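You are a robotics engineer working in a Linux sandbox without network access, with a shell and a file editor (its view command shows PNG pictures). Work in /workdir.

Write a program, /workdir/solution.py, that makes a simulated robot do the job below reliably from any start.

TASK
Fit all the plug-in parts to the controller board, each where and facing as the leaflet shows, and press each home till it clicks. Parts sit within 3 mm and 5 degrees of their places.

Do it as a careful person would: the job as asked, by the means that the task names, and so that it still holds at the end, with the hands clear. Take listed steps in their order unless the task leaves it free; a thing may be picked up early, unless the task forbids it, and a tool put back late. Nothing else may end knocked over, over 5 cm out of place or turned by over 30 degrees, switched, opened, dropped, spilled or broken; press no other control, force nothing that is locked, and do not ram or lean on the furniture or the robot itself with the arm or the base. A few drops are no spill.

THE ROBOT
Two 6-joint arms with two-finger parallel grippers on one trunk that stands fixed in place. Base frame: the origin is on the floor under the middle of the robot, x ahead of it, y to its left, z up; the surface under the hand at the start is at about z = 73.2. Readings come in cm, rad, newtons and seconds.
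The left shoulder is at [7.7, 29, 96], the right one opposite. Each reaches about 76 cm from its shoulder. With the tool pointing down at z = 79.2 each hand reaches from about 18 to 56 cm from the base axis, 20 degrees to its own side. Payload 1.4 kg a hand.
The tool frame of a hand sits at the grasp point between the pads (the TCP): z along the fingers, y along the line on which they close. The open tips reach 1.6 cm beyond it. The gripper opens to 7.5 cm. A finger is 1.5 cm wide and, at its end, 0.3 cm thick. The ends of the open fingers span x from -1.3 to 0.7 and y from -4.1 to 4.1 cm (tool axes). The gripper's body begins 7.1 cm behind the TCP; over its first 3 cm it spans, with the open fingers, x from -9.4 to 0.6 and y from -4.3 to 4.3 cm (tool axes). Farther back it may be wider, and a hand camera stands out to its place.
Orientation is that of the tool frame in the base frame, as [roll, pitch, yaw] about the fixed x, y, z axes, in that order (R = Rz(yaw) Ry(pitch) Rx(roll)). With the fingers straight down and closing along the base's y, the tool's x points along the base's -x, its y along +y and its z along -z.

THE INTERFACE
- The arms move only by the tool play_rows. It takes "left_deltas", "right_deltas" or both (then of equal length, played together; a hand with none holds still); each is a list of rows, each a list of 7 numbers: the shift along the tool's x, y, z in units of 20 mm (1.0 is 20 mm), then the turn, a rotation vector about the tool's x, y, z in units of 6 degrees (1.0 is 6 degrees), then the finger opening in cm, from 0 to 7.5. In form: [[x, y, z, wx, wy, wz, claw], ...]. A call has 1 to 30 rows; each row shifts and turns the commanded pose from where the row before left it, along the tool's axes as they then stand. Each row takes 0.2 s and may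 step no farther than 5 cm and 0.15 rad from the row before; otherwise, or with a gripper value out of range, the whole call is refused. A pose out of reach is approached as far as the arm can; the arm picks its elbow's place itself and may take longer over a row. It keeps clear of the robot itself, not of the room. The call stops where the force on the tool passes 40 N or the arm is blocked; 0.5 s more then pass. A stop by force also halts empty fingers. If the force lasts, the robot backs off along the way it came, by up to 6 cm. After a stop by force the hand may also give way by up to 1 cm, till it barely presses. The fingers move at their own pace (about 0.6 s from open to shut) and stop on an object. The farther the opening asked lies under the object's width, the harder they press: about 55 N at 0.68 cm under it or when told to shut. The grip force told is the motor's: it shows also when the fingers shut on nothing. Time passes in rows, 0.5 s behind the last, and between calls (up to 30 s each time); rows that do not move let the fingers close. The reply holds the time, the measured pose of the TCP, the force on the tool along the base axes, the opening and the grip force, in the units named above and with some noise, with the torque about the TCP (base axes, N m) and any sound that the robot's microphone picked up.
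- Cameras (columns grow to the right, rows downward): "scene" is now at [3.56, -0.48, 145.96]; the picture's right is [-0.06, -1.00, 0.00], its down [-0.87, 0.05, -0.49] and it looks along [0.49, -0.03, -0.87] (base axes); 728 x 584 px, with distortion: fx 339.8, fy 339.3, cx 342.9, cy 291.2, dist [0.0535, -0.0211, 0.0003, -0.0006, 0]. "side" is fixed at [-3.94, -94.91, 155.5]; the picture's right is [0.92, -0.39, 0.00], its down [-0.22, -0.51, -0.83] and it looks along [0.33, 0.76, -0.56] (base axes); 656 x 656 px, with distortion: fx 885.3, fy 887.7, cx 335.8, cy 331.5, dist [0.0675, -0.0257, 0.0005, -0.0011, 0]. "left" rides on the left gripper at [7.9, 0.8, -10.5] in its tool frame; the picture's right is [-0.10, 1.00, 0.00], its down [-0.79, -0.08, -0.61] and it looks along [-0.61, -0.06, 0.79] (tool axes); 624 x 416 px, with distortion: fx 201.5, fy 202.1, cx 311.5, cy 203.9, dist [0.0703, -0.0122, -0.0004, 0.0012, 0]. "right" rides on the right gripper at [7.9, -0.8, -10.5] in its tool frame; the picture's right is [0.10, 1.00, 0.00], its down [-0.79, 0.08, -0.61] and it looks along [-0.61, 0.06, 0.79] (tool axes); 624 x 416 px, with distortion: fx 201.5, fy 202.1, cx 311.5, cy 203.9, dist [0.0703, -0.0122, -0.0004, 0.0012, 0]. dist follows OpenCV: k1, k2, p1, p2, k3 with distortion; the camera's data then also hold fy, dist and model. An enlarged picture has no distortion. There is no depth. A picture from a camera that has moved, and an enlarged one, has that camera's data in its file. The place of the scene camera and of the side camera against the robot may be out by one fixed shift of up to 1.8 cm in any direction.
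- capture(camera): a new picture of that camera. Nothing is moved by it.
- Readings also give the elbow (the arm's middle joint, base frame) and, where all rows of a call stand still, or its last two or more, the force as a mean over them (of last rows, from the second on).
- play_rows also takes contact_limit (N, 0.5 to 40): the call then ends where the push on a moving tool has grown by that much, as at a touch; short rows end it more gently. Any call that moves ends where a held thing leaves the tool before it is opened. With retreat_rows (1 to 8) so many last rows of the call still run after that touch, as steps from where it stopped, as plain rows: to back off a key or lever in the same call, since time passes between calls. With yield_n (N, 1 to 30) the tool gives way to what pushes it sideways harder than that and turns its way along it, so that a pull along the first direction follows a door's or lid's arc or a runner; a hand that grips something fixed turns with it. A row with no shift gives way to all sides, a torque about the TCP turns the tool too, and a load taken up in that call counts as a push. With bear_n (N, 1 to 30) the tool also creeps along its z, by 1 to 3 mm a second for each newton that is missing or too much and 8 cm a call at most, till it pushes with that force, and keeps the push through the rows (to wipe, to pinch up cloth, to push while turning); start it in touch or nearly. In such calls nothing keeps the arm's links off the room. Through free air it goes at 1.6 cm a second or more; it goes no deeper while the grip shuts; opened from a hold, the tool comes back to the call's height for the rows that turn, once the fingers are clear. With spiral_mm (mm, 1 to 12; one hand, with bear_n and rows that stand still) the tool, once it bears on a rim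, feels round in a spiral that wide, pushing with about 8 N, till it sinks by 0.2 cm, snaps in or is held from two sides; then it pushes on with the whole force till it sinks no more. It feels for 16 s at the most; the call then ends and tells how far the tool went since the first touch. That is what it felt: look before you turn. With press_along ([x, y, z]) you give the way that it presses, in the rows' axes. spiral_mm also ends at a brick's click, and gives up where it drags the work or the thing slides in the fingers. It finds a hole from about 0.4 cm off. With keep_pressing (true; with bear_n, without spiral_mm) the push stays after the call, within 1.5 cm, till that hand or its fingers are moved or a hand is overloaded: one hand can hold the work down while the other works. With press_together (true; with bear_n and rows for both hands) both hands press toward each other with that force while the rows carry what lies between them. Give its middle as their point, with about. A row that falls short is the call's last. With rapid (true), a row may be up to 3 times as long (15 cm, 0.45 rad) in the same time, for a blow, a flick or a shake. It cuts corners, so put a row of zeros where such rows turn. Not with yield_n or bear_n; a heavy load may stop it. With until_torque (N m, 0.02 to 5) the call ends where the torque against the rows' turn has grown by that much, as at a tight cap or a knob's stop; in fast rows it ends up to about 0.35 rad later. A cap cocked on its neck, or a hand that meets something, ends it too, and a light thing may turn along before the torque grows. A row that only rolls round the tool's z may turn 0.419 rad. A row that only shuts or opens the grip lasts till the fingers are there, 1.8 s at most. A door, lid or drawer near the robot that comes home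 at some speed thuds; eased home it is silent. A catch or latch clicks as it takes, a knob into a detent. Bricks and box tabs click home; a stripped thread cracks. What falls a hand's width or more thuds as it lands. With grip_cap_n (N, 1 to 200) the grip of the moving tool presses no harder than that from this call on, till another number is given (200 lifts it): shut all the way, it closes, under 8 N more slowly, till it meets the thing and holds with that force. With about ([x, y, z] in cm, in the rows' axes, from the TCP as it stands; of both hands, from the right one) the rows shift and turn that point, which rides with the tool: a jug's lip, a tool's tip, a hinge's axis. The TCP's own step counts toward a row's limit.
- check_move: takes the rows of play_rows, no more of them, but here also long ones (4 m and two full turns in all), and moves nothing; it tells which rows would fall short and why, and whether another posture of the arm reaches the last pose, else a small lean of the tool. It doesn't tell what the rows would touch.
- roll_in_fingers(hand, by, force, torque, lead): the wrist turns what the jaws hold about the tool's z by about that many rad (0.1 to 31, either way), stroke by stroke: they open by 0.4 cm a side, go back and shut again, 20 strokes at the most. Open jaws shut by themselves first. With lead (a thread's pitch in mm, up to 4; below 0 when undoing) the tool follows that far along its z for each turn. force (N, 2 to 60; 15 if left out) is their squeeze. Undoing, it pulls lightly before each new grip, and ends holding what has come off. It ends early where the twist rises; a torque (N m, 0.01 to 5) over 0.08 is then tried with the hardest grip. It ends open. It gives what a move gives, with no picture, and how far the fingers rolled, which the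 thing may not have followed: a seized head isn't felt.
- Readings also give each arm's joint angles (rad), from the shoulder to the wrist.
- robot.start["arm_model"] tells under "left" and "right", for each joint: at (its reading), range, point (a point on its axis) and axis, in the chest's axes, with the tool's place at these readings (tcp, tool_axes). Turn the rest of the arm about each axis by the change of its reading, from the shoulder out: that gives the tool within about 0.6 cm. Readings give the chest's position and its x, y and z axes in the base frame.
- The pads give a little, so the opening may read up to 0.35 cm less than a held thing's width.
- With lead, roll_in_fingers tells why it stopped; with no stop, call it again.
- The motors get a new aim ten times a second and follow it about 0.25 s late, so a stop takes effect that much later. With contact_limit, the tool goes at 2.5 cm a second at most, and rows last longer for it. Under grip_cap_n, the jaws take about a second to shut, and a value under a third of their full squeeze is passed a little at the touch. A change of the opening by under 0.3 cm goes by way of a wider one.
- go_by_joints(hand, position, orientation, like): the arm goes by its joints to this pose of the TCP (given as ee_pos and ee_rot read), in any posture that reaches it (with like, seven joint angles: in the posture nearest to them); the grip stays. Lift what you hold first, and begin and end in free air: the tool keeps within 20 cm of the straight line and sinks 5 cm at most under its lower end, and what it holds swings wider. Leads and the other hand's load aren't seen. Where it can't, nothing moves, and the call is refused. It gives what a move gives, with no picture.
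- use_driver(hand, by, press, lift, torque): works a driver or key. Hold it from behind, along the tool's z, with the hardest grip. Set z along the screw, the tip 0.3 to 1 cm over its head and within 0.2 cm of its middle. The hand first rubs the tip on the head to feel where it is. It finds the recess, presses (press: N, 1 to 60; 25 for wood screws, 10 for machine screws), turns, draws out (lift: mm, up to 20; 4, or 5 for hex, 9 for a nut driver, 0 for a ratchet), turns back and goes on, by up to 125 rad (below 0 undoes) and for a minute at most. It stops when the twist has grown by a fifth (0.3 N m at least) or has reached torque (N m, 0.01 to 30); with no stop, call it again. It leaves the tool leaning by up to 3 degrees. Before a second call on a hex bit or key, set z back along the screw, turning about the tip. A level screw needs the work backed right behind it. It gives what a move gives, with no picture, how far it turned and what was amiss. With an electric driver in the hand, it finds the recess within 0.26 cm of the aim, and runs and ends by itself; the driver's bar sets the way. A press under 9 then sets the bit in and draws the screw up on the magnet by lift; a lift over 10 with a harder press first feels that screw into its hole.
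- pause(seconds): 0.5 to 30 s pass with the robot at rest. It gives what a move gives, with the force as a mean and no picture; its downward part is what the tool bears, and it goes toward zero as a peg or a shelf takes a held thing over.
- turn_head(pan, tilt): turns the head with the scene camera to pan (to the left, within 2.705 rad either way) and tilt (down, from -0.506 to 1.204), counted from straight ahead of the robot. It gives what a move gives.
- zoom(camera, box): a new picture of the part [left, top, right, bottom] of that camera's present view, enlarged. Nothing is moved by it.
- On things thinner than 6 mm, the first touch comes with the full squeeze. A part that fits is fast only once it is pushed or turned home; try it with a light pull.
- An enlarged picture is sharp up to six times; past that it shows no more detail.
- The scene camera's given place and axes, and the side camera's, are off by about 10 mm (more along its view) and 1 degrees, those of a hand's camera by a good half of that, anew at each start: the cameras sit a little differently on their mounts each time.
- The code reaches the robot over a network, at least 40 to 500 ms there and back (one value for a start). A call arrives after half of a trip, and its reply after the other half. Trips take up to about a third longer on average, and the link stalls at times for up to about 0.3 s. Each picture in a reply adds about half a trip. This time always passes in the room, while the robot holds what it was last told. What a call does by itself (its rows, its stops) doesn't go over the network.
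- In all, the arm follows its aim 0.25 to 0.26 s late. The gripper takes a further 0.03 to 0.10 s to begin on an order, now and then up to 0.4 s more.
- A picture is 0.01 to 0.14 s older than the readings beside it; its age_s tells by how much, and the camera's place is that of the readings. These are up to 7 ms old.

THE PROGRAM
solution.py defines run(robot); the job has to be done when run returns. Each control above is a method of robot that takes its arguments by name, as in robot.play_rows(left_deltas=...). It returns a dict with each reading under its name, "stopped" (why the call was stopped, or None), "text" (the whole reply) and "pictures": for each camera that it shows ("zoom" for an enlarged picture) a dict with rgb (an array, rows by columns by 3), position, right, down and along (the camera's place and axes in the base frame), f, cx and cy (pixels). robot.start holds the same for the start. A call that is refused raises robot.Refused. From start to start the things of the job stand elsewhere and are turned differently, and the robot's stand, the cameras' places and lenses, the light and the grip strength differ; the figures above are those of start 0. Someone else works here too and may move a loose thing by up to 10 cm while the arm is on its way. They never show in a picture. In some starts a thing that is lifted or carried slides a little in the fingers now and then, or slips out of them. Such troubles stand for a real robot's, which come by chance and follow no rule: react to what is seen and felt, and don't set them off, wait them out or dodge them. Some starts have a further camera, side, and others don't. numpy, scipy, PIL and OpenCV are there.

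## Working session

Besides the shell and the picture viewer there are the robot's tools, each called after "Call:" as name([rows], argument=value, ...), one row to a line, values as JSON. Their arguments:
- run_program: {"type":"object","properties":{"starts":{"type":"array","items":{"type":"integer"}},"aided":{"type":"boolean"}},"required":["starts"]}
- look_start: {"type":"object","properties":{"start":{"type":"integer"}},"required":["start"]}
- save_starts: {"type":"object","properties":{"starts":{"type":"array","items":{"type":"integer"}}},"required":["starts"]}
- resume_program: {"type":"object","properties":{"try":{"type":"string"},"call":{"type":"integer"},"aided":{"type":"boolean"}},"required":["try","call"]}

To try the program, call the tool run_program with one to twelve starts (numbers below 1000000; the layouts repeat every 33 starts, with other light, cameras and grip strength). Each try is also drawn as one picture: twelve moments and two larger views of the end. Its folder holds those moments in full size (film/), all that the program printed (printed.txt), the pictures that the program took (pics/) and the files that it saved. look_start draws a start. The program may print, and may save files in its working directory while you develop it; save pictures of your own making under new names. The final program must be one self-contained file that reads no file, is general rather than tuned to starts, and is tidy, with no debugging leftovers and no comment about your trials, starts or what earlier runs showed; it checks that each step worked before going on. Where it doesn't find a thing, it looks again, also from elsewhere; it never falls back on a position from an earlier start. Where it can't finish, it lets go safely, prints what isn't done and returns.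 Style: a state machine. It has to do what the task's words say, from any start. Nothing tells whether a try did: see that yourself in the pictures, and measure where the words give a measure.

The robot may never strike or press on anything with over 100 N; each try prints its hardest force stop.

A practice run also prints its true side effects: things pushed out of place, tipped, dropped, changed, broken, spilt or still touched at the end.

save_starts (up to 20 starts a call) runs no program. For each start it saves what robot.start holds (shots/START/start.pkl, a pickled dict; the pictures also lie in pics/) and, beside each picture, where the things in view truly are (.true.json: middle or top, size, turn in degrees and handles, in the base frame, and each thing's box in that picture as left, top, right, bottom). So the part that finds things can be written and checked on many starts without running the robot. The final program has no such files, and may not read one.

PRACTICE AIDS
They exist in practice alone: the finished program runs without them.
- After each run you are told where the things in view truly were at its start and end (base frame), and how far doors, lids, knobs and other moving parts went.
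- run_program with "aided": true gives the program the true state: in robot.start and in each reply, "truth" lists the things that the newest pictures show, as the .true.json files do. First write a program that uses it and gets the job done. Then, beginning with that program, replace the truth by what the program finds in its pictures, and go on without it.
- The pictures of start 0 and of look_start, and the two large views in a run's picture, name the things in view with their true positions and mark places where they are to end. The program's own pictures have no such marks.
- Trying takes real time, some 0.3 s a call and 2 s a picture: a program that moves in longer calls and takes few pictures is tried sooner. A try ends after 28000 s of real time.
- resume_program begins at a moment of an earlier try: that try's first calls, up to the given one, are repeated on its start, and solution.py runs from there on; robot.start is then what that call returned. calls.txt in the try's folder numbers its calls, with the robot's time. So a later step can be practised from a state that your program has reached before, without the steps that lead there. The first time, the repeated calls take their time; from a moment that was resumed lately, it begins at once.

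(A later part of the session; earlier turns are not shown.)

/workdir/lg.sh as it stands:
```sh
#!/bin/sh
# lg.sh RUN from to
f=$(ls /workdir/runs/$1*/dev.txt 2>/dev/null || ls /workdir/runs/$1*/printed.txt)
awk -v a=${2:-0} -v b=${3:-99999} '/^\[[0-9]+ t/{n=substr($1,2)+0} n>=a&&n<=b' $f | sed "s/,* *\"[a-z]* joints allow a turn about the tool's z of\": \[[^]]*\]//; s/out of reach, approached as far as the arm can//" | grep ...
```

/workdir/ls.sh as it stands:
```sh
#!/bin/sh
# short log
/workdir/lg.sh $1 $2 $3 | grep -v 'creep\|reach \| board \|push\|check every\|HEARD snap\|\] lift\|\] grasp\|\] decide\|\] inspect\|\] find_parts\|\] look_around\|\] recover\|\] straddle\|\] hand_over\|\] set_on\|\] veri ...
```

Call:
run_program(starts=[33,34,35,38,41,42,44,47])

```text
start 33: the program ran to its end; ended at 2086 s after 1199 calls; force stops 0; side effects: cb driver4 on the floor; picture: runs/035_start33/film.png
truly, at the start (base frame, cm): stepper driver middle [36.1, 13.1, 74.3], turned -87.0 degrees; stepper driver middle [49.2, -4.5, 75.4], turned -175.0 degrees; stepper driver middle [59.4, 1.1, 74.3], turned -116.0 degrees; stepper driver middle [44.2, 5.0, 75.3], turned 64.0 degrees; processor module middle [40.1, -1.6, 75.2], turned -126.0 degrees; relay middle [34.2, 1.8, 74.9], turned 76.0 degrees; memory card middle [54.8, 28.0, 75.0], turned -90.0 degrees; terminal plug middle [37.1, -22.4, 74.2], turned -21.0 degrees; terminal plug middle [59.2, -3.9, 74.2], turned 90.0 degrees; terminal plug middle [29.4, -14.1, 74.2], turned -58.0 degrees; flat fuse middle [38.2, -14.7, 73.4], turned -4.0 degrees; flat fuse middle [51.3, -11.0, 74.2], turned -49.0 degrees; fan bridge middle [54.1, -26.0, 75.8], turned -90.0 degrees; nozzle pack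 middle [47.5, 44.5, 74.1], turned -170.0 degrees; controller board leaflet middle [72.8, 9.1, 86.5], turned -91.0 degrees
truly, at the end (base frame, cm): stepper driver middle [51.1, 3.5, 76.6], turned -90.0 degrees; stepper driver middle [51.1, 0.5, 76.6], turned -89.0 degrees; stepper driver middle [51.1, -2.5, 76.6], turned -90.0 degrees; stepper driver middle [0.5, 95.3, 1.2], turned -95.0 degrees; processor module middle [47.1, 4.0, 76.4], turned -90.0 degrees; relay middle [47.1, -1.8, 77.1], turned -90.0 degrees; memory card middle [47.1, -6.8, 76.8], turned -90.0 degrees; terminal plug middle [42.8, 5.6, 76.5], turned -89.0 degrees; terminal plug middle [42.8, 2.4, 76.5], turned -89.0 degrees; terminal plug middle [42.8, -0.5, 76.6], turned -90.0 degrees; flat fuse middle [42.9, -4.0, 76.4], turned 90.0 degrees; flat fuse middle [42.9, -7.4, 76.4], turned -90.0 degrees; fan bridge middle [51.1, -1.0, 77.6], turned -90.0 degrees; teal spares box right lid wing middle [36.8, 64.5, 73.3], turned to 0.0 degrees (shut 90.0, open 0.0); nozzle pack middle [47.5, 44.5, 74.1], turned -170.0 degrees; teal spares box lid flap middle [47.0, 56.0, 73.3], turned to 0.0 degrees (shut 90.0, open 0.0)
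truly, parts that move: teal spares box right lid wing turns from 90 (shut) to 0 (open) degrees: 0 at the start, 0 to 0 on the way, 0 at the end; teal spares box lid flap turns from 90 (shut) to 0 (open) degrees: 0 at the start, 0 to 0 on the way, 0 at the end
real 2666 cpu 258 sim 2086 calls 1199 mem 466 fitted 12 ['97:fingers missed green fuse', '237:purple driver is still stuck']

start 34: the program ran to its end; ended at 1629 s after 881 calls; force stops 0; side effects: none; picture: runs/035_start34/film.png
truly, at the start (base frame, cm): stepper driver middle [32.1, 16.9, 74.3], turned 168.0 degrees; stepper driver middle [33.3, 4.9, 74.3], turned 102.0 degrees; stepper driver middle [45.3, -11.2, 75.3], turned 81.0 degrees; stepper driver middle [36.8, -14.2, 74.3], turned -96.0 degrees; processor module middle [38.9, -6.9, 75.0], turned -26.0 degrees; relay middle [61.5, 14.5, 74.0], turned 158.0 degrees; memory card middle [54.8, 23.0, 75.0], turned -90.0 degrees; terminal plug middle [37.6, -43.7, 73.8], turned -180.0 degrees; terminal plug middle [36.7, -31.2, 74.2], turned -39.0 degrees; terminal plug middle [32.3, -10.3, 74.2], turned 24.0 degrees; flat fuse middle [30.5, -23.8, 73.4], turned 38.0 degrees; flat fuse middle [32.3, -17.1, 73.4], turned 53.0 degrees; fan bridge middle [54.1, -31.0, 75.8], turned -90.0 degrees; scrap tray middle [50.5, -56.0, 74.6], turned -90.0 degrees
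truly, at the end (base frame, cm): stepper driver middle [51.1, -4.5, 76.6], turned -90.0 degrees; stepper driver middle [51.1, -7.5, 76.6], turned -91.0 degrees; stepper driver middle [51.0, -1.5, 76.7], turned -91.0 degrees; stepper driver middle [51.1, -10.5, 76.6], turned -90.0 degrees; processor module middle [47.1, -1.0, 76.3], turned -90.0 degrees; relay middle [47.1, -6.8, 77.1], turned -90.0 degrees; memory card middle [47.1, -11.8, 76.8], turned -90.0 degrees; terminal plug middle [42.8, 0.6, 76.5], turned -89.0 degrees; terminal plug middle [42.8, -2.6, 76.5], turned -90.0 degrees; terminal plug middle [42.7, -5.5, 76.5], turned -90.0 degrees; flat fuse middle [42.9, -9.0, 76.4], turned -90.0 degrees; flat fuse middle [42.9, -12.4, 76.4], turned -90.0 degrees; fan bridge middle [51.1, -6.0, 77.6], turned 90.0 degrees; teal spares box right lid wing middle [36.8, 59.5, 73.3], turned to 0.0 degrees (shut 90.0, open 0.0); teal spares box right back ear middle [35.7, 69.2, 73.3], turned to 0.0 degrees (shut 90.0, open 0.0); teal spares box lid flap middle [47.0, 51.0, 73.3], turned to 0.0 degrees (shut 90.0, open 0.0)
truly, parts that move: teal spares box right lid wing turns from 90 (shut) to 0 (open) degrees: 0 at the start, 0 to 0 on the way, 0 at the end; teal spares box lid flap turns from 90 (shut) to 0 (open) degrees: 0 at the start, 0 to 0 on the way, 0 at the end; teal spares box right back ear turns from 90 (shut) to 0 (open) degrees: 0 at the start, 0 to 0 on the way, 0 at the end; teal spares box left lid wing turns from 90 (shut) to 0 (open) degrees: 0 at the start, 0 to 0 on the way, 0 at the end
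real 2097 cpu 107 sim 1629 calls 881 mem 462 fitted 13 ['115:fingers missed blue driver', '162:fingers missed blue driver', "536:grey plug isn't where it was"]

start 35: the program ran to its end; ended at 1616 s after 1055 calls; force stops 0; side effects: cb fuse10 is still touched; picture: runs/035_start35/film.png
truly, at the start (base frame, cm): stepper driver middle [34.1, 14.2, 75.1], turned -3.0 degrees; stepper driver middle [22.0, 36.4, 74.3], turned 17.0 degrees; stepper driver middle [62.7, 23.5, 74.3], turned -39.0 degrees; stepper driver middle [25.9, -5.5, 74.3], turned -142.0 degrees; processor module middle [28.3, 13.8, 74.4], turned -155.0 degrees; relay middle [47.8, 15.8, 74.9], turned 116.0 degrees; memory card middle [44.8, 33.0, 75.0], turned -90.0 degrees; terminal plug middle [51.9, 0.9, 74.2], turned -121.0 degrees; terminal plug middle [26.1, -0.8, 74.2], turned -51.0 degrees; terminal plug middle [48.7, -27.1, 74.2], turned -46.0 degrees; flat fuse middle [20.8, -10.4, 73.4], turned 72.0 degrees; flat fuse middle [46.8, -33.2, 73.4], turned 29.0 degrees; fan bridge middle [40.1, -8.9, 74.8], turned -1.0 degrees; nozzle pack middle [37.5, 49.5, 74.1], turned -170.0 degrees; controller board leaflet middle [65.3, -4.7, 86.5], turned -88.0 degrees
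truly, at the end (base frame, cm): stepper driver middle [41.1, 8.5, 76.6], turned -90.0 degrees; stepper driver middle [41.1, 5.5, 76.5], turned -90.0 degrees; stepper driver middle [41.1, 2.5, 76.6], turned -90.0 degrees; stepper driver middle [41.1, -0.5, 76.6], turned -90.0 degrees; processor module middle [37.1, 9.0, 76.4], turned -90.0 degrees; relay middle [37.1, 3.2, 77.1], turned -90.0 degrees; memory card middle [37.1, -1.8, 76.8], turned -90.0 degrees; terminal plug middle [32.8, 10.6, 76.6], turned -90.0 degrees; terminal plug middle [32.8, 7.4, 76.6], turned -90.0 degrees; terminal plug middle [32.8, 4.5, 76.5], turned -90.0 degrees; flat fuse middle [11.3, -3.3, 14.2], turned -39.0 degrees; flat fuse middle [45.1, -34.6, 73.4], turned -32.0 degrees; fan bridge middle [41.1, 4.0, 77.5], turned -90.0 degrees; nozzle pack middle [37.5, 49.5, 74.1], turned -170.0 degrees; scrap tray middle [40.5, -46.0, 74.6], turned -90.0 degrees; teal spares box lid flap middle [37.0, 61.0, 73.3], turned to 0.0 degrees (shut 90.0, open 0.0)
truly, parts that move: teal spares box lid flap turns from 90 (shut) to 0 (open) degrees: 0 at the start, 0 to 0 on the way, 0 at the end; teal spares box lid turns from 90 (shut) to 0 (open) degrees: -0 at the start, -0 to -0 on the way, -0 at the end
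real 2547 cpu 448 sim 1616 calls 1055 mem 491 fitted 11 ['117:fingers missed blue driver', '129:no way to pick up red fuse', '138:no way to pick up red fuse', '147:no way to pick up red fuse', '156:no way to pick up red fuse', '165:no way to pick up red fuse', '174:no way to pick up red fuse', "415:orange plug isn't where it was", '547:no way to pick up red fuse', '556:no way to pick up red fuse', '565:no way to pick up red fuse', '574:no way to pick up red fuse', '583:no way to pick up red fuse

start 38: the program ran to its end; ended at 1835 s after 1302 calls; force stops 0; side effects: none; picture: runs/035_start38/film.png
truly, at the start (base frame, cm): stepper driver middle [34.6, 2.1, 75.3], turned -91.0 degrees; stepper driver middle [49.8, -10.5, 74.3], turned 44.0 degrees; stepper driver middle [26.0, -6.2, 74.3], turned 37.0 degrees; stepper driver middle [34.9, -10.9, 75.1], turned -37.0 degrees; processor module middle [44.7, 12.6, 74.1], turned 13.0 degrees; relay middle [50.0, 3.0, 74.9], turned -114.0 degrees; memory card middle [44.8, 28.0, 75.0], turned -90.0 degrees; terminal plug middle [22.6, 4.3, 74.2], turned -160.0 degrees; terminal plug middle [21.8, -31.1, 74.2], turned 152.0 degrees; terminal plug middle [25.6, -16.5, 74.2], turned -18.0 degrees; flat fuse middle [52.0, -30.7, 73.4], turned -35.0 degrees; flat fuse middle [19.5, -19.4, 73.4], turned -28.0 degrees; fan bridge middle [44.1, -26.0, 75.8], turned -90.0 degrees; controller board leaflet middle [66.7, 2.4, 86.5], turned -80.0 degrees; nozzle pack middle [37.5, 44.5, 74.1], turned -170.0 degrees
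truly, at the end (base frame, cm): stepper driver middle [41.1, -2.5, 76.6], turned -90.0 degrees; stepper driver middle [41.1, 3.5, 76.6], turned -91.0 degrees; stepper driver middle [41.1, 0.5, 76.6], turned -91.0 degrees; stepper driver middle [41.1, -5.5, 76.6], turned -90.0 degrees; processor module middle [37.1, 4.0, 76.4], turned -90.0 degrees; relay middle [37.1, -1.8, 77.1], turned -90.0 degrees; memory card middle [37.1, -6.8, 76.8], turned -90.0 degrees; terminal plug middle [32.8, 5.6, 76.6], turned -90.0 degrees; terminal plug middle [32.8, 2.4, 76.6], turned -91.0 degrees; terminal plug middle [32.8, -0.5, 76.5], turned -90.0 degrees; flat fuse middle [22.2, 3.9, 73.4], turned 50.0 degrees; flat fuse middle [26.4, -9.5, 73.4], turned 91.0 degrees; fan bridge middle [41.1, -1.0, 77.5], turned -90.0 degrees; scrap tray middle [40.5, -51.0, 74.6], turned -90.0 degrees; nozzle pack middle [37.5, 44.5, 74.1], turned -170.0 degrees; teal spares box right lid wing middle [26.8, 64.5, 73.3], turned to 0.0 degrees (shut 90.0, open 0.0)
truly, parts that move: teal spares box lid flap turns from 90 (shut) to 0 (open) degrees: 0 at the start, 0 to 0 on the way, 0 at the end; teal spares box right lid wing turns from 90 (shut) to 0 (open) degrees: 0 at the start, 0 to 0 on the way, 0 at the end; teal spares box left lid wing turns from 90 (shut) to 0 (open) degrees: 0 at the start, 0 to 0 on the way, 0 at the end
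real 2563 cpu 366 sim 1835 calls 1244 mem 493 fitted 11 ["176:fingers don't get round blue driver", "621:red fuse doesn't click", '712:fingers missed red fuse', '831:fingers missed red fuse', "874:red fuse isn't where it was", '931:no way to pick up red fuse', '985:no way to pick up red fuse', '994:no way to pick up red fuse', '1003:no way to pick up red fuse', "1032:green fuse isn't where it was", '1099:fingers missed green fuse', '1111:no way to pick up green fuse', '1120:no way to pick up gre

start 41: the program ran to its end; ended at 1360 s after 855 calls; force stops 1, the hardest at 40 N; side effects: none; picture: runs/035_start41/film.png
truly, at the start (base frame, cm): stepper driver middle [33.5, 11.9, 74.3], turned -43.0 degrees; stepper driver middle [55.6, 1.4, 74.3], turned -151.0 degrees; stepper driver middle [46.1, 8.5, 75.3], turned -145.0 degrees; stepper driver middle [38.6, 3.8, 75.3], turned 14.0 degrees; processor module middle [28.0, 11.5, 74.1], turned -177.0 degrees; relay middle [55.1, -10.6, 74.9], turned -26.0 degrees; memory card middle [49.8, 28.0, 75.0], turned -90.0 degrees; terminal plug middle [64.1, -25.0, 74.2], turned 3.0 degrees; terminal plug middle [45.6, -35.9, 74.2], turned 10.0 degrees; terminal plug middle [55.4, -5.8, 74.2], turned 92.0 degrees; flat fuse middle [34.0, -24.4, 73.4], turned -25.0 degrees; flat fuse middle [28.6, -14.6, 73.4], turned -78.0 degrees; fan bridge middle [49.1, -26.0, 75.8], turned -90.0 degrees; nozzle pack middle [42.5, 44.5, 74.1], turned -170.0 degrees; controller board leaflet middle [70.4, 0.8, 86.5], turned -96.0 degrees
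truly, at the end (base frame, cm): stepper driver middle [46.0, 0.5, 76.6], turned -90.0 degrees; stepper driver middle [46.1, -2.5, 76.6], turned -90.0 degrees; stepper driver middle [46.1, 3.5, 76.6], turned -90.0 degrees; stepper driver middle [46.1, -5.5, 76.6], turned -90.0 degrees; processor module middle [42.1, 4.0, 76.4], turned -90.0 degrees; relay middle [42.1, -1.8, 77.1], turned -90.0 degrees; memory card middle [42.1, -6.8, 76.9], turned -90.0 degrees; terminal plug middle [37.8, 5.6, 76.5], turned -90.0 degrees; terminal plug middle [37.8, 2.4, 76.5], turned -90.0 degrees; terminal plug middle [37.8, -0.5, 76.5], turned -90.0 degrees; flat fuse middle [34.0, -24.4, 73.4], turned -25.0 degrees; flat fuse middle [37.9, -7.4, 76.4], turned 90.0 degrees; fan bridge middle [46.1, -1.0, 77.6], turned -90.0 degrees; nozzle pack middle [42.5, 44.5, 74.1], turned -170.0 degrees; teal spares box right lid wing middle [31.8, 64.5, 73.3], turned to 0.0 degrees (shut 90.0, open 0.0); teal spares box lid flap middle [42.0, 56.0, 73.3], turned to 0.0 degrees (shut 90.0, open 0.0)
truly, parts that move: teal spares box lid flap turns from 90 (shut) to 0 (open) degrees: 0 at the start, 0 to 0 on the way, 0 at the end; teal spares box lid turns from 90 (shut) to 0 (open) degrees: -0 at the start, -0 to -0 on the way, -0 at the end; teal spares box right lid wing turns from 90 (shut) to 0 (open) degrees: 0 at the start, 0 to 0 on the way, 0 at the end
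real 1922 cpu 208 sim 1360 calls 855 mem 478 fitted 12 ['39:purple driver is still stuck', '97:purple driver is still stuck', '270:processor has slipped', '628:no way to pick up red fuse', '640:no way to pick up red fuse', '649:no way to pick up red fuse', '658:no way to pick up red fuse', '667:no way to pick up red fuse', '676:no way to pick up red fuse', '685:no way to pick up red fuse', '694:no way to pick up red fuse', '703:no way to pick up red fuse', '712:no way to pick up red fuse', '721:

start 42: the program ran to its end; ended at 2252 s after 1499 calls; force stops 0; side effects: none; picture: runs/035_start42/film.png
truly, at the start (base frame, cm): stepper driver middle [55.1, 24.5, 74.0], turned 31.0 degrees; stepper driver middle [41.2, -19.2, 74.3], turned 155.0 degrees; stepper driver middle [38.8, -15.7, 74.0], turned 166.0 degrees; stepper driver middle [36.7, -7.6, 74.3], turned -63.0 degrees; processor module middle [39.5, 16.5, 74.1], turned -71.0 degrees; relay middle [61.3, -10.1, 74.9], turned 13.0 degrees; memory card middle [59.8, 18.0, 75.0], turned -90.0 degrees; terminal plug middle [44.3, -33.8, 74.2], turned -59.0 degrees; terminal plug middle [35.2, -39.1, 74.2], turned -6.0 degrees; terminal plug middle [35.6, -44.1, 74.2], turned -166.0 degrees; flat fuse middle [39.7, -28.3, 73.4], turned 72.0 degrees; flat fuse middle [40.4, -3.2, 73.4], turned -82.0 degrees; fan bridge middle [59.1, -36.0, 75.8], turned -90.0 degrees
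truly, at the end (base frame, cm): stepper driver middle [56.1, -12.5, 76.6], turned -90.0 degrees; stepper driver middle [56.1, -6.5, 76.6], turned -91.0 degrees; stepper driver middle [56.1, -9.5, 76.6], turned -90.0 degrees; stepper driver middle [56.1, -15.5, 76.6], turned -90.0 degrees; processor module middle [52.1, -6.0, 76.5], turned -90.0 degrees; relay middle [52.1, -11.7, 77.2], turned -90.0 degrees; memory card middle [52.1, -16.8, 76.8], turned -90.0 degrees; terminal plug middle [47.8, -4.4, 76.6], turned -90.0 degrees; terminal plug middle [47.8, -7.6, 76.5], turned -90.0 degrees; terminal plug middle [47.8, -10.5, 76.5], turned -90.0 degrees; flat fuse middle [47.9, -14.0, 76.4], turned 90.0 degrees; flat fuse middle [47.9, -17.4, 76.4], turned 90.0 degrees; fan bridge middle [56.1, -11.0, 77.6], turned -90.0 degrees; teal spares box right lid wing middle [41.8, 54.5, 73.3], turned to 0.0 degrees (shut 90.0, open 0.0); teal spares box right back ear middle [40.7, 64.2, 73.3], turned to 0.0 degrees (shut 90.0, open 0.0); teal spares box lid flap middle [52.0, 46.0, 73.3], turned to 0.0 degrees (shut 90.0, open 0.0)
truly, parts that move: teal spares box right lid wing turns from 90 (shut) to 0 (open) degrees: 0 at the start, 0 to 0 on the way, 0 at the end; teal spares box right back ear turns from 90 (shut) to 0 (open) degrees: 0 at the start, 0 to 0 on the way, 0 at the end; teal spares box lid flap turns from 90 (shut) to 0 (open) degrees: 0 at the start, 0 to 0 on the way, 0 at the end; teal spares box left lid wing turns from 90 (shut) to 0 (open) degrees: 0 at the start, 0 to 0 on the way, 0 at the end; teal spares box lid turns from 90 (shut) to 0 (open) degrees: -0 at the start, -0 to -0 on the way, -0 at the end
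real 2977 cpu 157 sim 2252 calls 1499 mem 453 fitted 13 ["251:blue driver doesn't find its socket", "343:hand doesn't get over socket", "642:relay doesn't click"]

start 44: the program ran to its end; ended at 2319 s after 1159 calls; force stops 0; side effects: cb fuse10 on the floor; picture: runs/035_start44/film.png
truly, at the start (base frame, cm): stepper driver middle [43.4, 13.7, 74.0], turned -42.0 degrees; stepper driver middle [58.2, 8.0, 74.3], turned -47.0 degrees; stepper driver middle [38.6, 13.1, 74.3], turned 83.0 degrees; stepper driver middle [57.2, -13.1, 74.3], turned 11.0 degrees; processor module middle [32.9, 34.8, 74.1], turned 101.0 degrees; relay middle [59.7, -0.6, 74.9], turned -176.0 degrees; memory card middle [54.8, 28.0, 75.0], turned -90.0 degrees; terminal plug middle [58.6, -24.6, 74.2], turned 131.0 degrees; terminal plug middle [35.2, 4.2, 74.2], turned -93.0 degrees; terminal plug middle [34.6, -13.9, 74.2], turned 177.0 degrees; flat fuse middle [58.3, -7.4, 73.4], turned -69.0 degrees; flat fuse middle [35.8, -34.1, 74.1], turned -1.0 degrees; fan bridge middle [47.4, 0.3, 76.0], turned 180.0 degrees
truly, at the end (base frame, cm): stepper driver middle [51.1, -2.5, 76.5], turned -90.0 degrees; stepper driver middle [51.1, 0.5, 76.6], turned -91.0 degrees; stepper driver middle [51.1, 3.5, 76.6], turned -91.0 degrees; stepper driver middle [51.1, -5.5, 76.6], turned -90.0 degrees; processor module middle [47.1, 4.0, 76.3], turned -90.0 degrees; relay middle [47.1, -1.8, 77.1], turned -90.0 degrees; memory card middle [47.1, -6.8, 76.8], turned -90.0 degrees; terminal plug middle [42.8, 5.6, 76.6], turned -88.0 degrees; terminal plug middle [42.8, 2.4, 76.6], turned -89.0 degrees; terminal plug middle [42.8, -0.5, 76.5],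 turned -90.0 degrees; flat fuse middle [-1.4, -46.7, 0.6], turned -135.0 degrees; flat fuse middle [42.9, -7.4, 76.4], turned 90.0 degrees; fan bridge middle [51.1, -1.0, 77.5], turned 90.0 degrees; teal spares box right lid wing middle [36.8, 64.5, 73.3], turned to 0.0 degrees (shut 90.0, open 0.0); nozzle pack middle [47.5, 44.5, 74.1], turned -170.0 degrees; teal spares box lid flap middle [47.0, 56.0, 73.3], turned to 0.0 degrees (shut 90.0, open 0.0)
truly, parts that move: teal spares box right lid wing turns from 90 (shut) to 0 (open) degrees: 0 at the start, 0 to 0 on the way, 0 at the end; teal spares box lid flap turns from 90 (shut) to 0 (open) degrees: 0 at the start, 0 to 0 on the way, 0 at the end
real 3091 cpu 515 sim 2319 calls 1159 mem 496 fitted 12 ["206:fingers don't get round purple driver", "459:relay doesn't click", '730:fingers missed red fuse', '1021:fingers missed green fuse', "1099:hand doesn't get over socket"]

start 47: the program ran to its end; ended at 1644 s after 882 calls; force stops 0; side effects: none; picture: runs/035_start47/film.png
truly, at the start (base frame, cm): stepper driver middle [23.3, 23.7, 74.0], turned -172.0 degrees; stepper driver middle [56.5, 31.0, 74.3], turned 176.0 degrees; stepper driver middle [48.6, 25.2, 74.3], turned -142.0 degrees; stepper driver middle [36.6, 7.9, 75.3], turned -49.0 degrees; processor module middle [43.8, 7.3, 74.1], turned 50.0 degrees; relay middle [24.7, 39.6, 74.0], turned -84.0 degrees; memory card middle [39.8, 28.0, 75.0], turned -90.0 degrees; terminal plug middle [49.6, -27.4, 74.2], turned -159.0 degrees; terminal plug middle [38.0, -40.7, 73.9], turned -160.0 degrees; terminal plug middle [19.8, -26.4, 74.2], turned 148.0 degrees; flat fuse middle [44.0, -23.1, 73.4],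 turned -74.0 degrees; flat fuse middle [43.4, -15.8, 73.4], turned -104.0 degrees; fan bridge middle [25.3, -10.1, 75.2], turned -48.0 degrees; nozzle pack middle [32.5, 44.5, 74.1], turned -170.0 degrees; controller board leaflet middle [61.6, 0.2, 86.5], turned -97.0 degrees; teal spares box lid flap middle [32.0, 56.0, 73.3], turned to 0.0 degrees (shut 90.0, open 0.0)
truly, at the end (base frame, cm): stepper driver middle [36.1, 0.5, 76.6], turned -90.0 degrees; stepper driver middle [56.5, 31.0, 74.3], turned 176.0 degrees; stepper driver middle [36.1, 3.5, 76.6], turned -90.0 degrees; stepper driver middle [36.1, -5.5, 76.5], turned -90.0 degrees; processor module middle [32.1, 4.0, 76.3], turned -90.0 degrees; relay middle [32.1, -1.8, 77.1], turned -90.0 degrees; memory card middle [32.1, -6.8, 76.8], turned -90.0 degrees; terminal plug middle [27.7, 5.6, 76.6], turned -89.0 degrees; terminal plug middle [27.7, 2.4, 76.5], turned -90.0 degrees; terminal plug middle [27.7, -0.5, 76.5], turned -90.0 degrees; flat fuse middle [27.9, -4.0, 76.4], turned 90.0 degrees; flat fuse middle [27.9, -7.4, 76.4], turned -90.0 degrees; fan bridge middle [36.1, -1.0, 77.5], turned 90.0 degrees; nozzle pack middle [32.5, 44.5, 74.1], turned -170.0 degrees; teal spares box lid flap middle [32.0, 56.0, 73.3], turned to 0.0 degrees (shut 90.0, open 0.0); scrap tray middle [35.5, -51.0, 74.6], turned -90.0 degrees
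truly, parts that move: teal spares box lid flap turns from 90 (shut) to 0 (open) degrees: 0 at the start, 0 to 0 on the way, 0 at the end; teal spares box right lid wing turns from 90 (shut) to 0 (open) degrees: 0 at the start, 0 to 0 on the way, 0 at the end; teal spares box left lid wing turns from 90 (shut) to 0 (open) degrees: 0 at the start, 0 to 0 on the way, 0 at the end
real 2421 cpu 486 sim 1644 calls 880 mem 489 fitted 12 ["106:blue driver isn't where it was", '738:fingers missed green fuse']
```

```bash
cd /workdir; ./lg.sh 035_start33 165 250 | grep -v 'creep\|reach ' | cut -c1-110 | awk '/stroke/{n++; if(n%3) next} {print}' | head -70
```

```text
[237 t332 r491] recover purple driver
   #238 play_rows STOP None HEARD thud, thud, thud
   #239 extra {'left hand ': "row 3 (row 3: the arm would meet the robot's body; short by 0.6 cm and 0.0 rad)"
[241 t339 r497] look_around purple driver
[250 t340 r510] find_parts purple driver
[250 t340 r515] approach blue driver
   plan 5.5 r y+15- tip[0.39, 0.0, 1.37] put [31. -5. 73.]
   #252 locate 1.32 [ 0.4 -0.5  0.5] [0.01 0.18 0.12]
   plan 5.6 r y+15- tip[0.39, 0.0, 1.37] put [31. -5. 73.]
```

```bash
cd /workdir && ./lg.sh 035_start33 100 236 | grep -v 'creep\|reach ' | cut -c1-110 | awk '/stroke/{n++; if(n%2 && n<50) next} {print}' | tail -75
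```

```text
   stroke [-25.89 -26.92   0.48] yaw 62 w 0.98 tq -0.02
   #154 extra {'left hand ': "row 1 (row 1: the arm would meet the robot's body; short by 1.3 cm and 0.087 rad
   #156 extra {'left hand ': "row 1 (row 1: the arm would meet the robot's body; short by 1.0 cm and 0.052 rad
   stroke [-25.9  -26.9    0.51] yaw 61 w 0.98 tq 0.01
   #158 extra {'left hand ': "row 1 (row 1: the arm would meet the robot's body; short by 1.2 cm and 0.087 rad
   #160 extra {'left hand ': "row 1 (row 1: the arm would meet the robot's body; short by 0.9 cm and 0.052 rad
   stroke [-25.91 -26.9    0.56] yaw 61 w 0.98 tq -0.04
   #162 extra {'left hand ': "row 1 (row 1: the arm would meet the robot's body; short by 1.1 cm and 0.087 rad
   #164 extra {'left hand ': "row 1 (row 1: the arm would meet the robot's body; short by 0.9 cm and 0.052 rad
   stroke [-25.92 -26.89   0.59] yaw 61 w 0.98 tq 0.0
   #166 extra {'left hand ': "row 1 (row 1: the arm would meet the robot's body; short by 1.2 cm and 0.087 rad
   #168 extra {'left hand ': "row 1 (row 1: the arm would meet the robot's body; short by 0.9 cm and 0.052 rad
   stroke [-25.91 -26.8    0.6 ] yaw 61 w 0.98 tq -0.03
   #170 extra {'left hand ': "row 1 (row 1: the arm would meet the robot's body; short by 1.1 cm and 0.07 rad)
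   #172 extra {'left hand ': "row 1 (row 1: the arm would meet the robot's body; short by 0.8 cm and 0.035 rad
   stroke [-26.06 -26.93   0.61] yaw 60 w 0.98 tq 0.01
   #174 extra {'left hand ': "row 1 (row 1: the arm would meet the robot's body; short by 1.2 cm and 0.087 rad
   #176 extra {'left hand ': "row 1 (row 1: the arm would meet the robot's body; short by 0.9 cm and 0.035 rad
   stroke [-26.13 -26.93   0.65] yaw 60 w 0.98 tq 0.02
   #178 extra {'left hand ': "row 1 (row 1: the arm would meet the robot's body; short by 1.2 cm and 0.087 rad
   #180 extra {'left hand ': "row 1 (row 1: the arm would meet the robot's body; short by 1.0 cm and 0.052 rad
   stroke [-26.06 -26.98   0.66] yaw 60 w 0.98 tq -0.03
   #182 extra {'left hand ': "row 1 (row 1: the arm would meet the robot's body; short by 1.1 cm and 0.087 rad
   #184 extra {'left hand ': "row 1 (row 1: the arm would meet the robot's body; short by 1.0 cm and 0.052 rad
   stroke [-26.02 -26.91   0.69] yaw 60 w 0.98 tq -0.02
   #186 extra {'left hand ': "row 1 (row 1: the arm would meet the robot's body; short by 1.2 cm and 0.087 rad
   #188 extra {'left hand ': "row 1 (row 1: the arm would meet the robot's body; short by 0.9 cm and 0.035 rad
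   stroke [-26.09 -26.79   0.76] yaw 60 w 0.98 tq 0.06
   #190 extra {'left hand ': "row 1 (row 1: the arm would meet the robot's body; short by 1.1 cm and 0.087 rad
   #192 extra {'left hand ': "row 1 (row 1: the arm would meet the robot's body; short by 0.8 cm and 0.035 rad
   stroke [-26.14 -26.84   0.8 ] yaw 59 w 0.98 tq 0.06
   #194 extra {'left hand ': "row 1 (row 1: the arm would meet the robot's body; short by 1.2 cm and 0.087 rad
   #196 extra {'left hand ': "row 1 (row 1: the arm would meet the robot's body; short by 0.9 cm and 0.035 rad
   stroke [-26.2  -26.92   0.8 ] yaw 59 w 0.98 tq -0.01
   #198 extra {'left hand ': "row 1 (row 1: the arm would meet the robot's body; short by 1.2 cm and 0.087 rad
   stroke [-26.15 -26.94   0.81] yaw 59 w 0.98 tq -0.05
   #200 extra {'left hand ': "row 1 (row 1: the arm would meet the robot's body; short by 1.0 cm and 0.035 rad
   stroke [-26.15 -26.94   0.81] yaw 59 w 0.98 tq 0.0
   #202 extra {'left hand ': "row 1 (row 1: the arm would meet the robot's body; short by 1.3 cm and 0.105 rad
   stroke [-26.15 -26.94   0.81] yaw 59 w 0.98 tq -0.02
   #204 extra {'left hand ': "row 1 (row 1: the arm would meet the robot's body; short by 0.9 cm and 0.052 rad
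   stroke [-26.21 -26.91   0.81] yaw 59 w 0.98 tq 0.04
   #206 extra {'left hand ': "row 1 (row 1: the arm would meet the robot's body; short by 1.2 cm and 0.087 rad
   stroke [-26.21 -26.91   0.81] yaw 59 w 0.98 tq 0.01
   #208 extra {'left hand ': "row 1 (row 1: the arm would meet the robot's body; short by 1.0 cm and 0.035 rad
   stroke [-26.16 -26.95   0.81] yaw 59 w 0.98 tq -0.01
   #210 extra {'left hand ': "row 1 (row 1: the arm would meet the robot's body; short by 1.3 cm and 0.105 rad
   stroke [-26.14 -26.94   0.82] yaw 59 w 0.98 tq -0.03
   #212 extra {'left hand ': "row 1 (row 1: the arm would meet the robot's body; short by 1.1 cm and 0.052 rad
   stroke [-26.18 -26.93   0.81] yaw 59 w 0.98 tq 0.01
   #214 extra {'left hand ': "row 1 (row 1: the arm would meet the robot's body; short by 1.2 cm and 0.105 rad
   stroke [-26.18 -26.93   0.81] yaw 59 w 0.98 tq -0.01
   #216 extra {'left hand ': "row 1 (row 1: the arm would meet the robot's body; short by 0.9 cm and 0.035 rad
   stroke [-26.19 -26.93   0.81] yaw 59 w 0.98 tq 0.01
   #218 extra {'left hand ': "row 1 (row 1: the arm would meet the robot's body; short by 1.2 cm and 0.105 rad
   stroke [-26.18 -26.93   0.82] yaw 59 w 0.98 tq -0.02
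   #220 extra {'left hand ': "row 1 (row 1: the arm would meet the robot's body; short by 1.0 cm and 0.035 rad
   stroke [-26.17 -26.88   0.86] yaw 59 w 0.98 tq 0.01
   #222 extra {'left hand ': "row 1 (row 1: the arm would meet the robot's body; short by 1.3 cm and 0.105 rad
   stroke [-26.16 -26.88   0.86] yaw 59 w 0.98 tq -0.02
   #224 extra {'left hand ': "row 1 (row 1: the arm would meet the robot's body; short by 0.8 cm and 0.035 rad
   stroke [-26.26 -26.83   0.86] yaw 58 w 0.98 tq 0.03
   #226 extra {'left hand ': "row 1 (row 1: the arm would meet the robot's body; short by 1.2 cm and 0.087 rad
   stroke [-26.26 -26.83   0.86] yaw 59 w 0.98 tq 0.02
   #228 extra {'left hand ': "row 1 (row 1: the arm would meet the robot's body; short by 0.8 cm and 0.035 rad
   stroke [-26.29 -27.04   0.85] yaw 58 w 0.98 tq -0.01
   #230 extra {'left hand ': "row 1 (row 1: the arm would meet the robot's body; short by 1.2 cm and 0.105 rad
   stroke [-26.28 -27.05   0.85] yaw 58 w 0.98 tq 0.0
   #232 extra {'left hand ': "row 1 (row 1: the arm would meet the robot's body; short by 1.2 cm and 0.052 rad
   stroke [-26.28 -27.04   0.85] yaw 58 w 0.98 tq 0.01
   #234 extra {'left hand ': "row 1 (row 1: the arm would meet the robot's body; short by 1.3 cm and 0.105 rad
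   stroke [-26.27 -27.04   0.85] yaw 58 w 0.98 tq -0.03
   #236 extra {'left hand ': "row 1 (row 1: the arm would meet the robot's body; short by 1.2 cm and 0.052 rad
   stroke [-26.34 -27.02   0.86] yaw 58 w 0.98 tq 0.0
TROUBLE the purple driver is still stuck
```

```bash
cd /workdir && ./lg.sh 035_start33 100 236 | grep -v 'creep\|reach \|extra' | cut -c1-110 | head -42; ./ls.sh 035_start41 29 135 | grep -v extra | awk '/stroke/{n++; if(n%2) next} {print}' | head -60
```

```text
[100 t172 r273] look_around green fuse
[109 t174 r288] find_parts green fuse
[109 t174 r293] approach purple driver
   plan 6.4 l x+0+ tip[0.15, -0.38, 1.6] put [31. -5. 73.]
   #111 locate 0.90 [ -2.9   0.8 179.8] [ 0.26  0.08 -0.17]
   plan 6.1 l x+15- tip[0.15, 0.47, 1.46] put [31. -5. 73.]
[111 t189 r308] straddle purple driver
[115 t201 r318] grasp purple driver
[116 t202 r320] loosen purple driver
   stroke [-6.37 -3.    0.64] yaw 80 w 0.98 tq -0.41
   stroke [-6.53 -2.97  0.58] yaw 52 w 0.98 tq 0.48
   stroke [-6.95 -2.91  0.61] yaw 79 w 0.98 tq -0.5
   stroke [-7.12 -2.83  0.59] yaw 52 w 0.98 tq 0.54
   stroke [-7.48 -2.82  0.62] yaw 79 w 0.98 tq -0.47
   stroke [-7.64 -2.82  0.61] yaw 52 w 0.98 tq 0.53
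   stroke [-8.02 -2.87  0.59] yaw 79 w 0.98 tq -0.51
   stroke [-8.12 -3.    0.62] yaw 51 w 0.98 tq 0.5
   stroke [-8.39 -3.1   0.63] yaw 78 w 0.98 tq -0.49
   stroke [-8.61 -3.28  0.64] yaw 51 w 0.98 tq 0.46
   stroke [-9.01 -3.53  0.64] yaw 79 w 0.98 tq -0.45
   stroke [-9.18 -3.54  0.63] yaw 50 w 0.98 tq 0.37
   stroke [-9.42 -3.84  0.64] yaw 79 w 0.98 tq -0.38
   stroke [-9.54 -3.73  0.63] yaw 49 w 0.98 tq 0.26
   stroke [-11.25  -5.73   0.58] yaw 81 w 0.98 tq -0.06
   stroke [-14.33  -8.65   0.32] yaw 48 w 0.98 tq 0.07
   stroke [-17.08 -12.43   0.46] yaw 81 w 0.98 tq -0.08
   stroke [-19.85 -16.44   0.28] yaw 48 w 0.98 tq 0.08
   stroke [-22.4  -20.79   0.27] yaw 80 w 0.98 tq -0.09
   stroke [-24.71 -24.62   0.34] yaw 52 w 0.98 tq -0.04
   stroke [-25.71 -26.86   0.39] yaw 64 w 0.98 tq 0.07
   stroke [-25.92 -26.96   0.42] yaw 62 w 0.98 tq 0.02
   stroke [-25.86 -26.97   0.41] yaw 62 w 0.98 tq -0.02
   stroke [-25.86 -26.98   0.43] yaw 62 w 0.98 tq -0.01
   stroke [-25.86 -26.98   0.43] yaw 62 w 0.98 tq -0.06
   stroke [-25.85 -26.95   0.44] yaw 62 w 0.98 tq 0.01
   stroke [-25.86 -26.95   0.44] yaw 62 w 0.98 tq 0.0
   stroke [-25.89 -26.92   0.48] yaw 62 w 0.98 tq -0.02
   stroke [-25.89 -26.92   0.48] yaw 62 w 0.98 tq -0.01
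   stroke [-25.9  -26.9    0.51] yaw 61 w 0.98 tq 0.01
   stroke [-25.91 -26.91   0.51] yaw 61 w 0.98 tq -0.02
   stroke [-25.91 -26.9    0.56] yaw 61 w 0.98 tq -0.04
   stroke [-25.9  -26.91   0.56] yaw 61 w 0.98 tq -0.02
 blue driver [33.4 12.1 74.3] tilt 0 yaw -43 score 1.25
 blue driver [55.5 1.6 74.2] tilt 0 yaw -151 score 1.19
 blue driver [46.5 8.8 74.3] tilt 1 yaw -145 score 1.23
 purple driver [38.5 4. 75.2] tilt 0 yaw 14 score 1.12
 processor [27.9 11.7 73.9] tilt 1 yaw -176 score 1.47
 relay [ 55. -10.3 74.8] tilt 1 yaw -25 score 1.62
 card [49.4 28.2 75.1] tilt 1 yaw -91 score 1.39
 green plug [ 64. -24.7 74.1] tilt 0 yaw 3 score 1.54
 orange plug [ 46.2 -36.1 74.1] tilt 180 yaw -169 score 1.19
 grey plug [55.3 -5.5 74.1] tilt 0 yaw 93 score 1.50
 red fuse [ 34. -24.3 73.3] tilt 88 yaw -25 score 1.81
 green fuse [ 28.6 -14.5 73.3] tilt 88 yaw -78 score 1.89
 bridge [ 49.3 -25.9 75.5] tilt 2 yaw 90 score 1.62
[29 t62] approach purple driver
 plan 8.8 l y-15+ tip[0.97, 0.0, 1.37] put [28. -5. 73.]
 #31 locate 1.00 [ 0.9 -0. 0.3] [-0.1 0.08 -0.11]
 plan 8.8 l y-15+ tip[0.97, 0.0, 1.37] put [28. -5. 73.]
[37 t91] loosen purple driver
 stroke [-5.03 -2.5 0.6 ] yaw 90 w 0.62 tq 0.71
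TROUBLE the purple driver is still stuck
[51 t102] approach blue driver
 plan 7.9 l x+0- tip[0.15, -1.1, 1.32] put [28. 3. 73.]
 #53 locate 1.33 [-0.1 0.2 0. ] [-0.61 -0.11 0.73]
 plan 5.1 l x+15- tip[0.15, -0.03, 1.46] put [28. 3. 73.]
[57 t127] loosen blue driver
 stroke [-9.89 3.26 0.65] yaw 21 w 1.0 tq 0.34
 stroke [-12.67 0.12 0.55] yaw 20 w 1.0 tq 0.04
 stroke [-18.66 1.95 1.47] yaw 21 w 1.0 tq 0.06
 #65 hold 0.88 w1.00 [0. 0.4 0. ] [-0.12 0.02 -0.01]
 next 3.7 l x+15- tip[0.17, -0.14, 1.45] put [28. 3. 73.]
[65 t137] put_down blue driver
[70 t149] approach purple driver
 plan 10.7 l x-30+ tip[0.15, -0.05, 2.09] put [28. -5. 73.]
 #72 locate 1.07 [-0.7 -0.6 0.5] [ 0.03 0.01 -0.04]
 plan 10.8 l x-30+ tip[0.15, -0.05, 2.09] put [28. -5. 73.]
[73 t159] nestle purple driver
 #79 near 0.86 dz 0.01
 tip [0.28 0.01 2.11] slid [ 0. -0.01 -0. ]
[81 t168] loosen purple driver
 stroke [-5.33 -3.43 1.15] yaw 15 w 1.0 tq 0.54
 stroke [-5.58 -2.92 1.21] yaw 15 w 0.99 tq 0.36
 stroke [-6.24 -2.83 1.21] yaw 15 w 0.99 tq 0.26
 stroke [-6.91 -2.77 1.24] yaw 15 w 0.99 tq 0.39
 stroke [-7.54 -2.74 1.26] yaw 15 w 1.0 tq 0.35
 stroke [-8.18 -2.73 1.25] yaw 15 w 1.0 tq 0.39
 stroke [-8.71 -3.01 1.32] yaw 15 w 1.0 tq 0.39
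 #97 play_rows STOP stopped in row 5 (left hand): the held thing left the tool; the commanded pose is now the HEARD None
 stroke [-13.99 -8.05 -0.75] yaw 18 w 0.0 tq -0.05
TROUBLE the purple driver is still stuck
[111 t207] approach purple driver
 plan 6.8 r x+0- tip[0.15, -0.11, 1.23] put [28. -5. 73.]
 #113 locate 0.96 [0.4 2.1 0.9] [ 0.04 0.31 -0.14]
 plan 7.0 r x+0- tip[0.15, -0.11, 1.32] put [28. -5. 73.]
 #117 play_rows STOP stopped in row 4 (right hand): the force on the tool passed its limit at 40 N (the reading HEARD None
[119 t236] loosen purple driver
 stroke [-8.85 -2.85 0.48] yaw -156 w 1.01 tq 0.36
 stroke [-9.11 -2.98 0.45] yaw -157 w 1.01 tq 0.31
 stroke [-9.47 -3.17 0.44] yaw -157 w 1.01 tq 0.31
 stroke [-9.78 -3.36 0.39] yaw -157 w 1.01 tq 0.26
 #130 hold 0.86 w1.00 [0. 0.4 0.1] [-0.11 0.02 -0.08]
```

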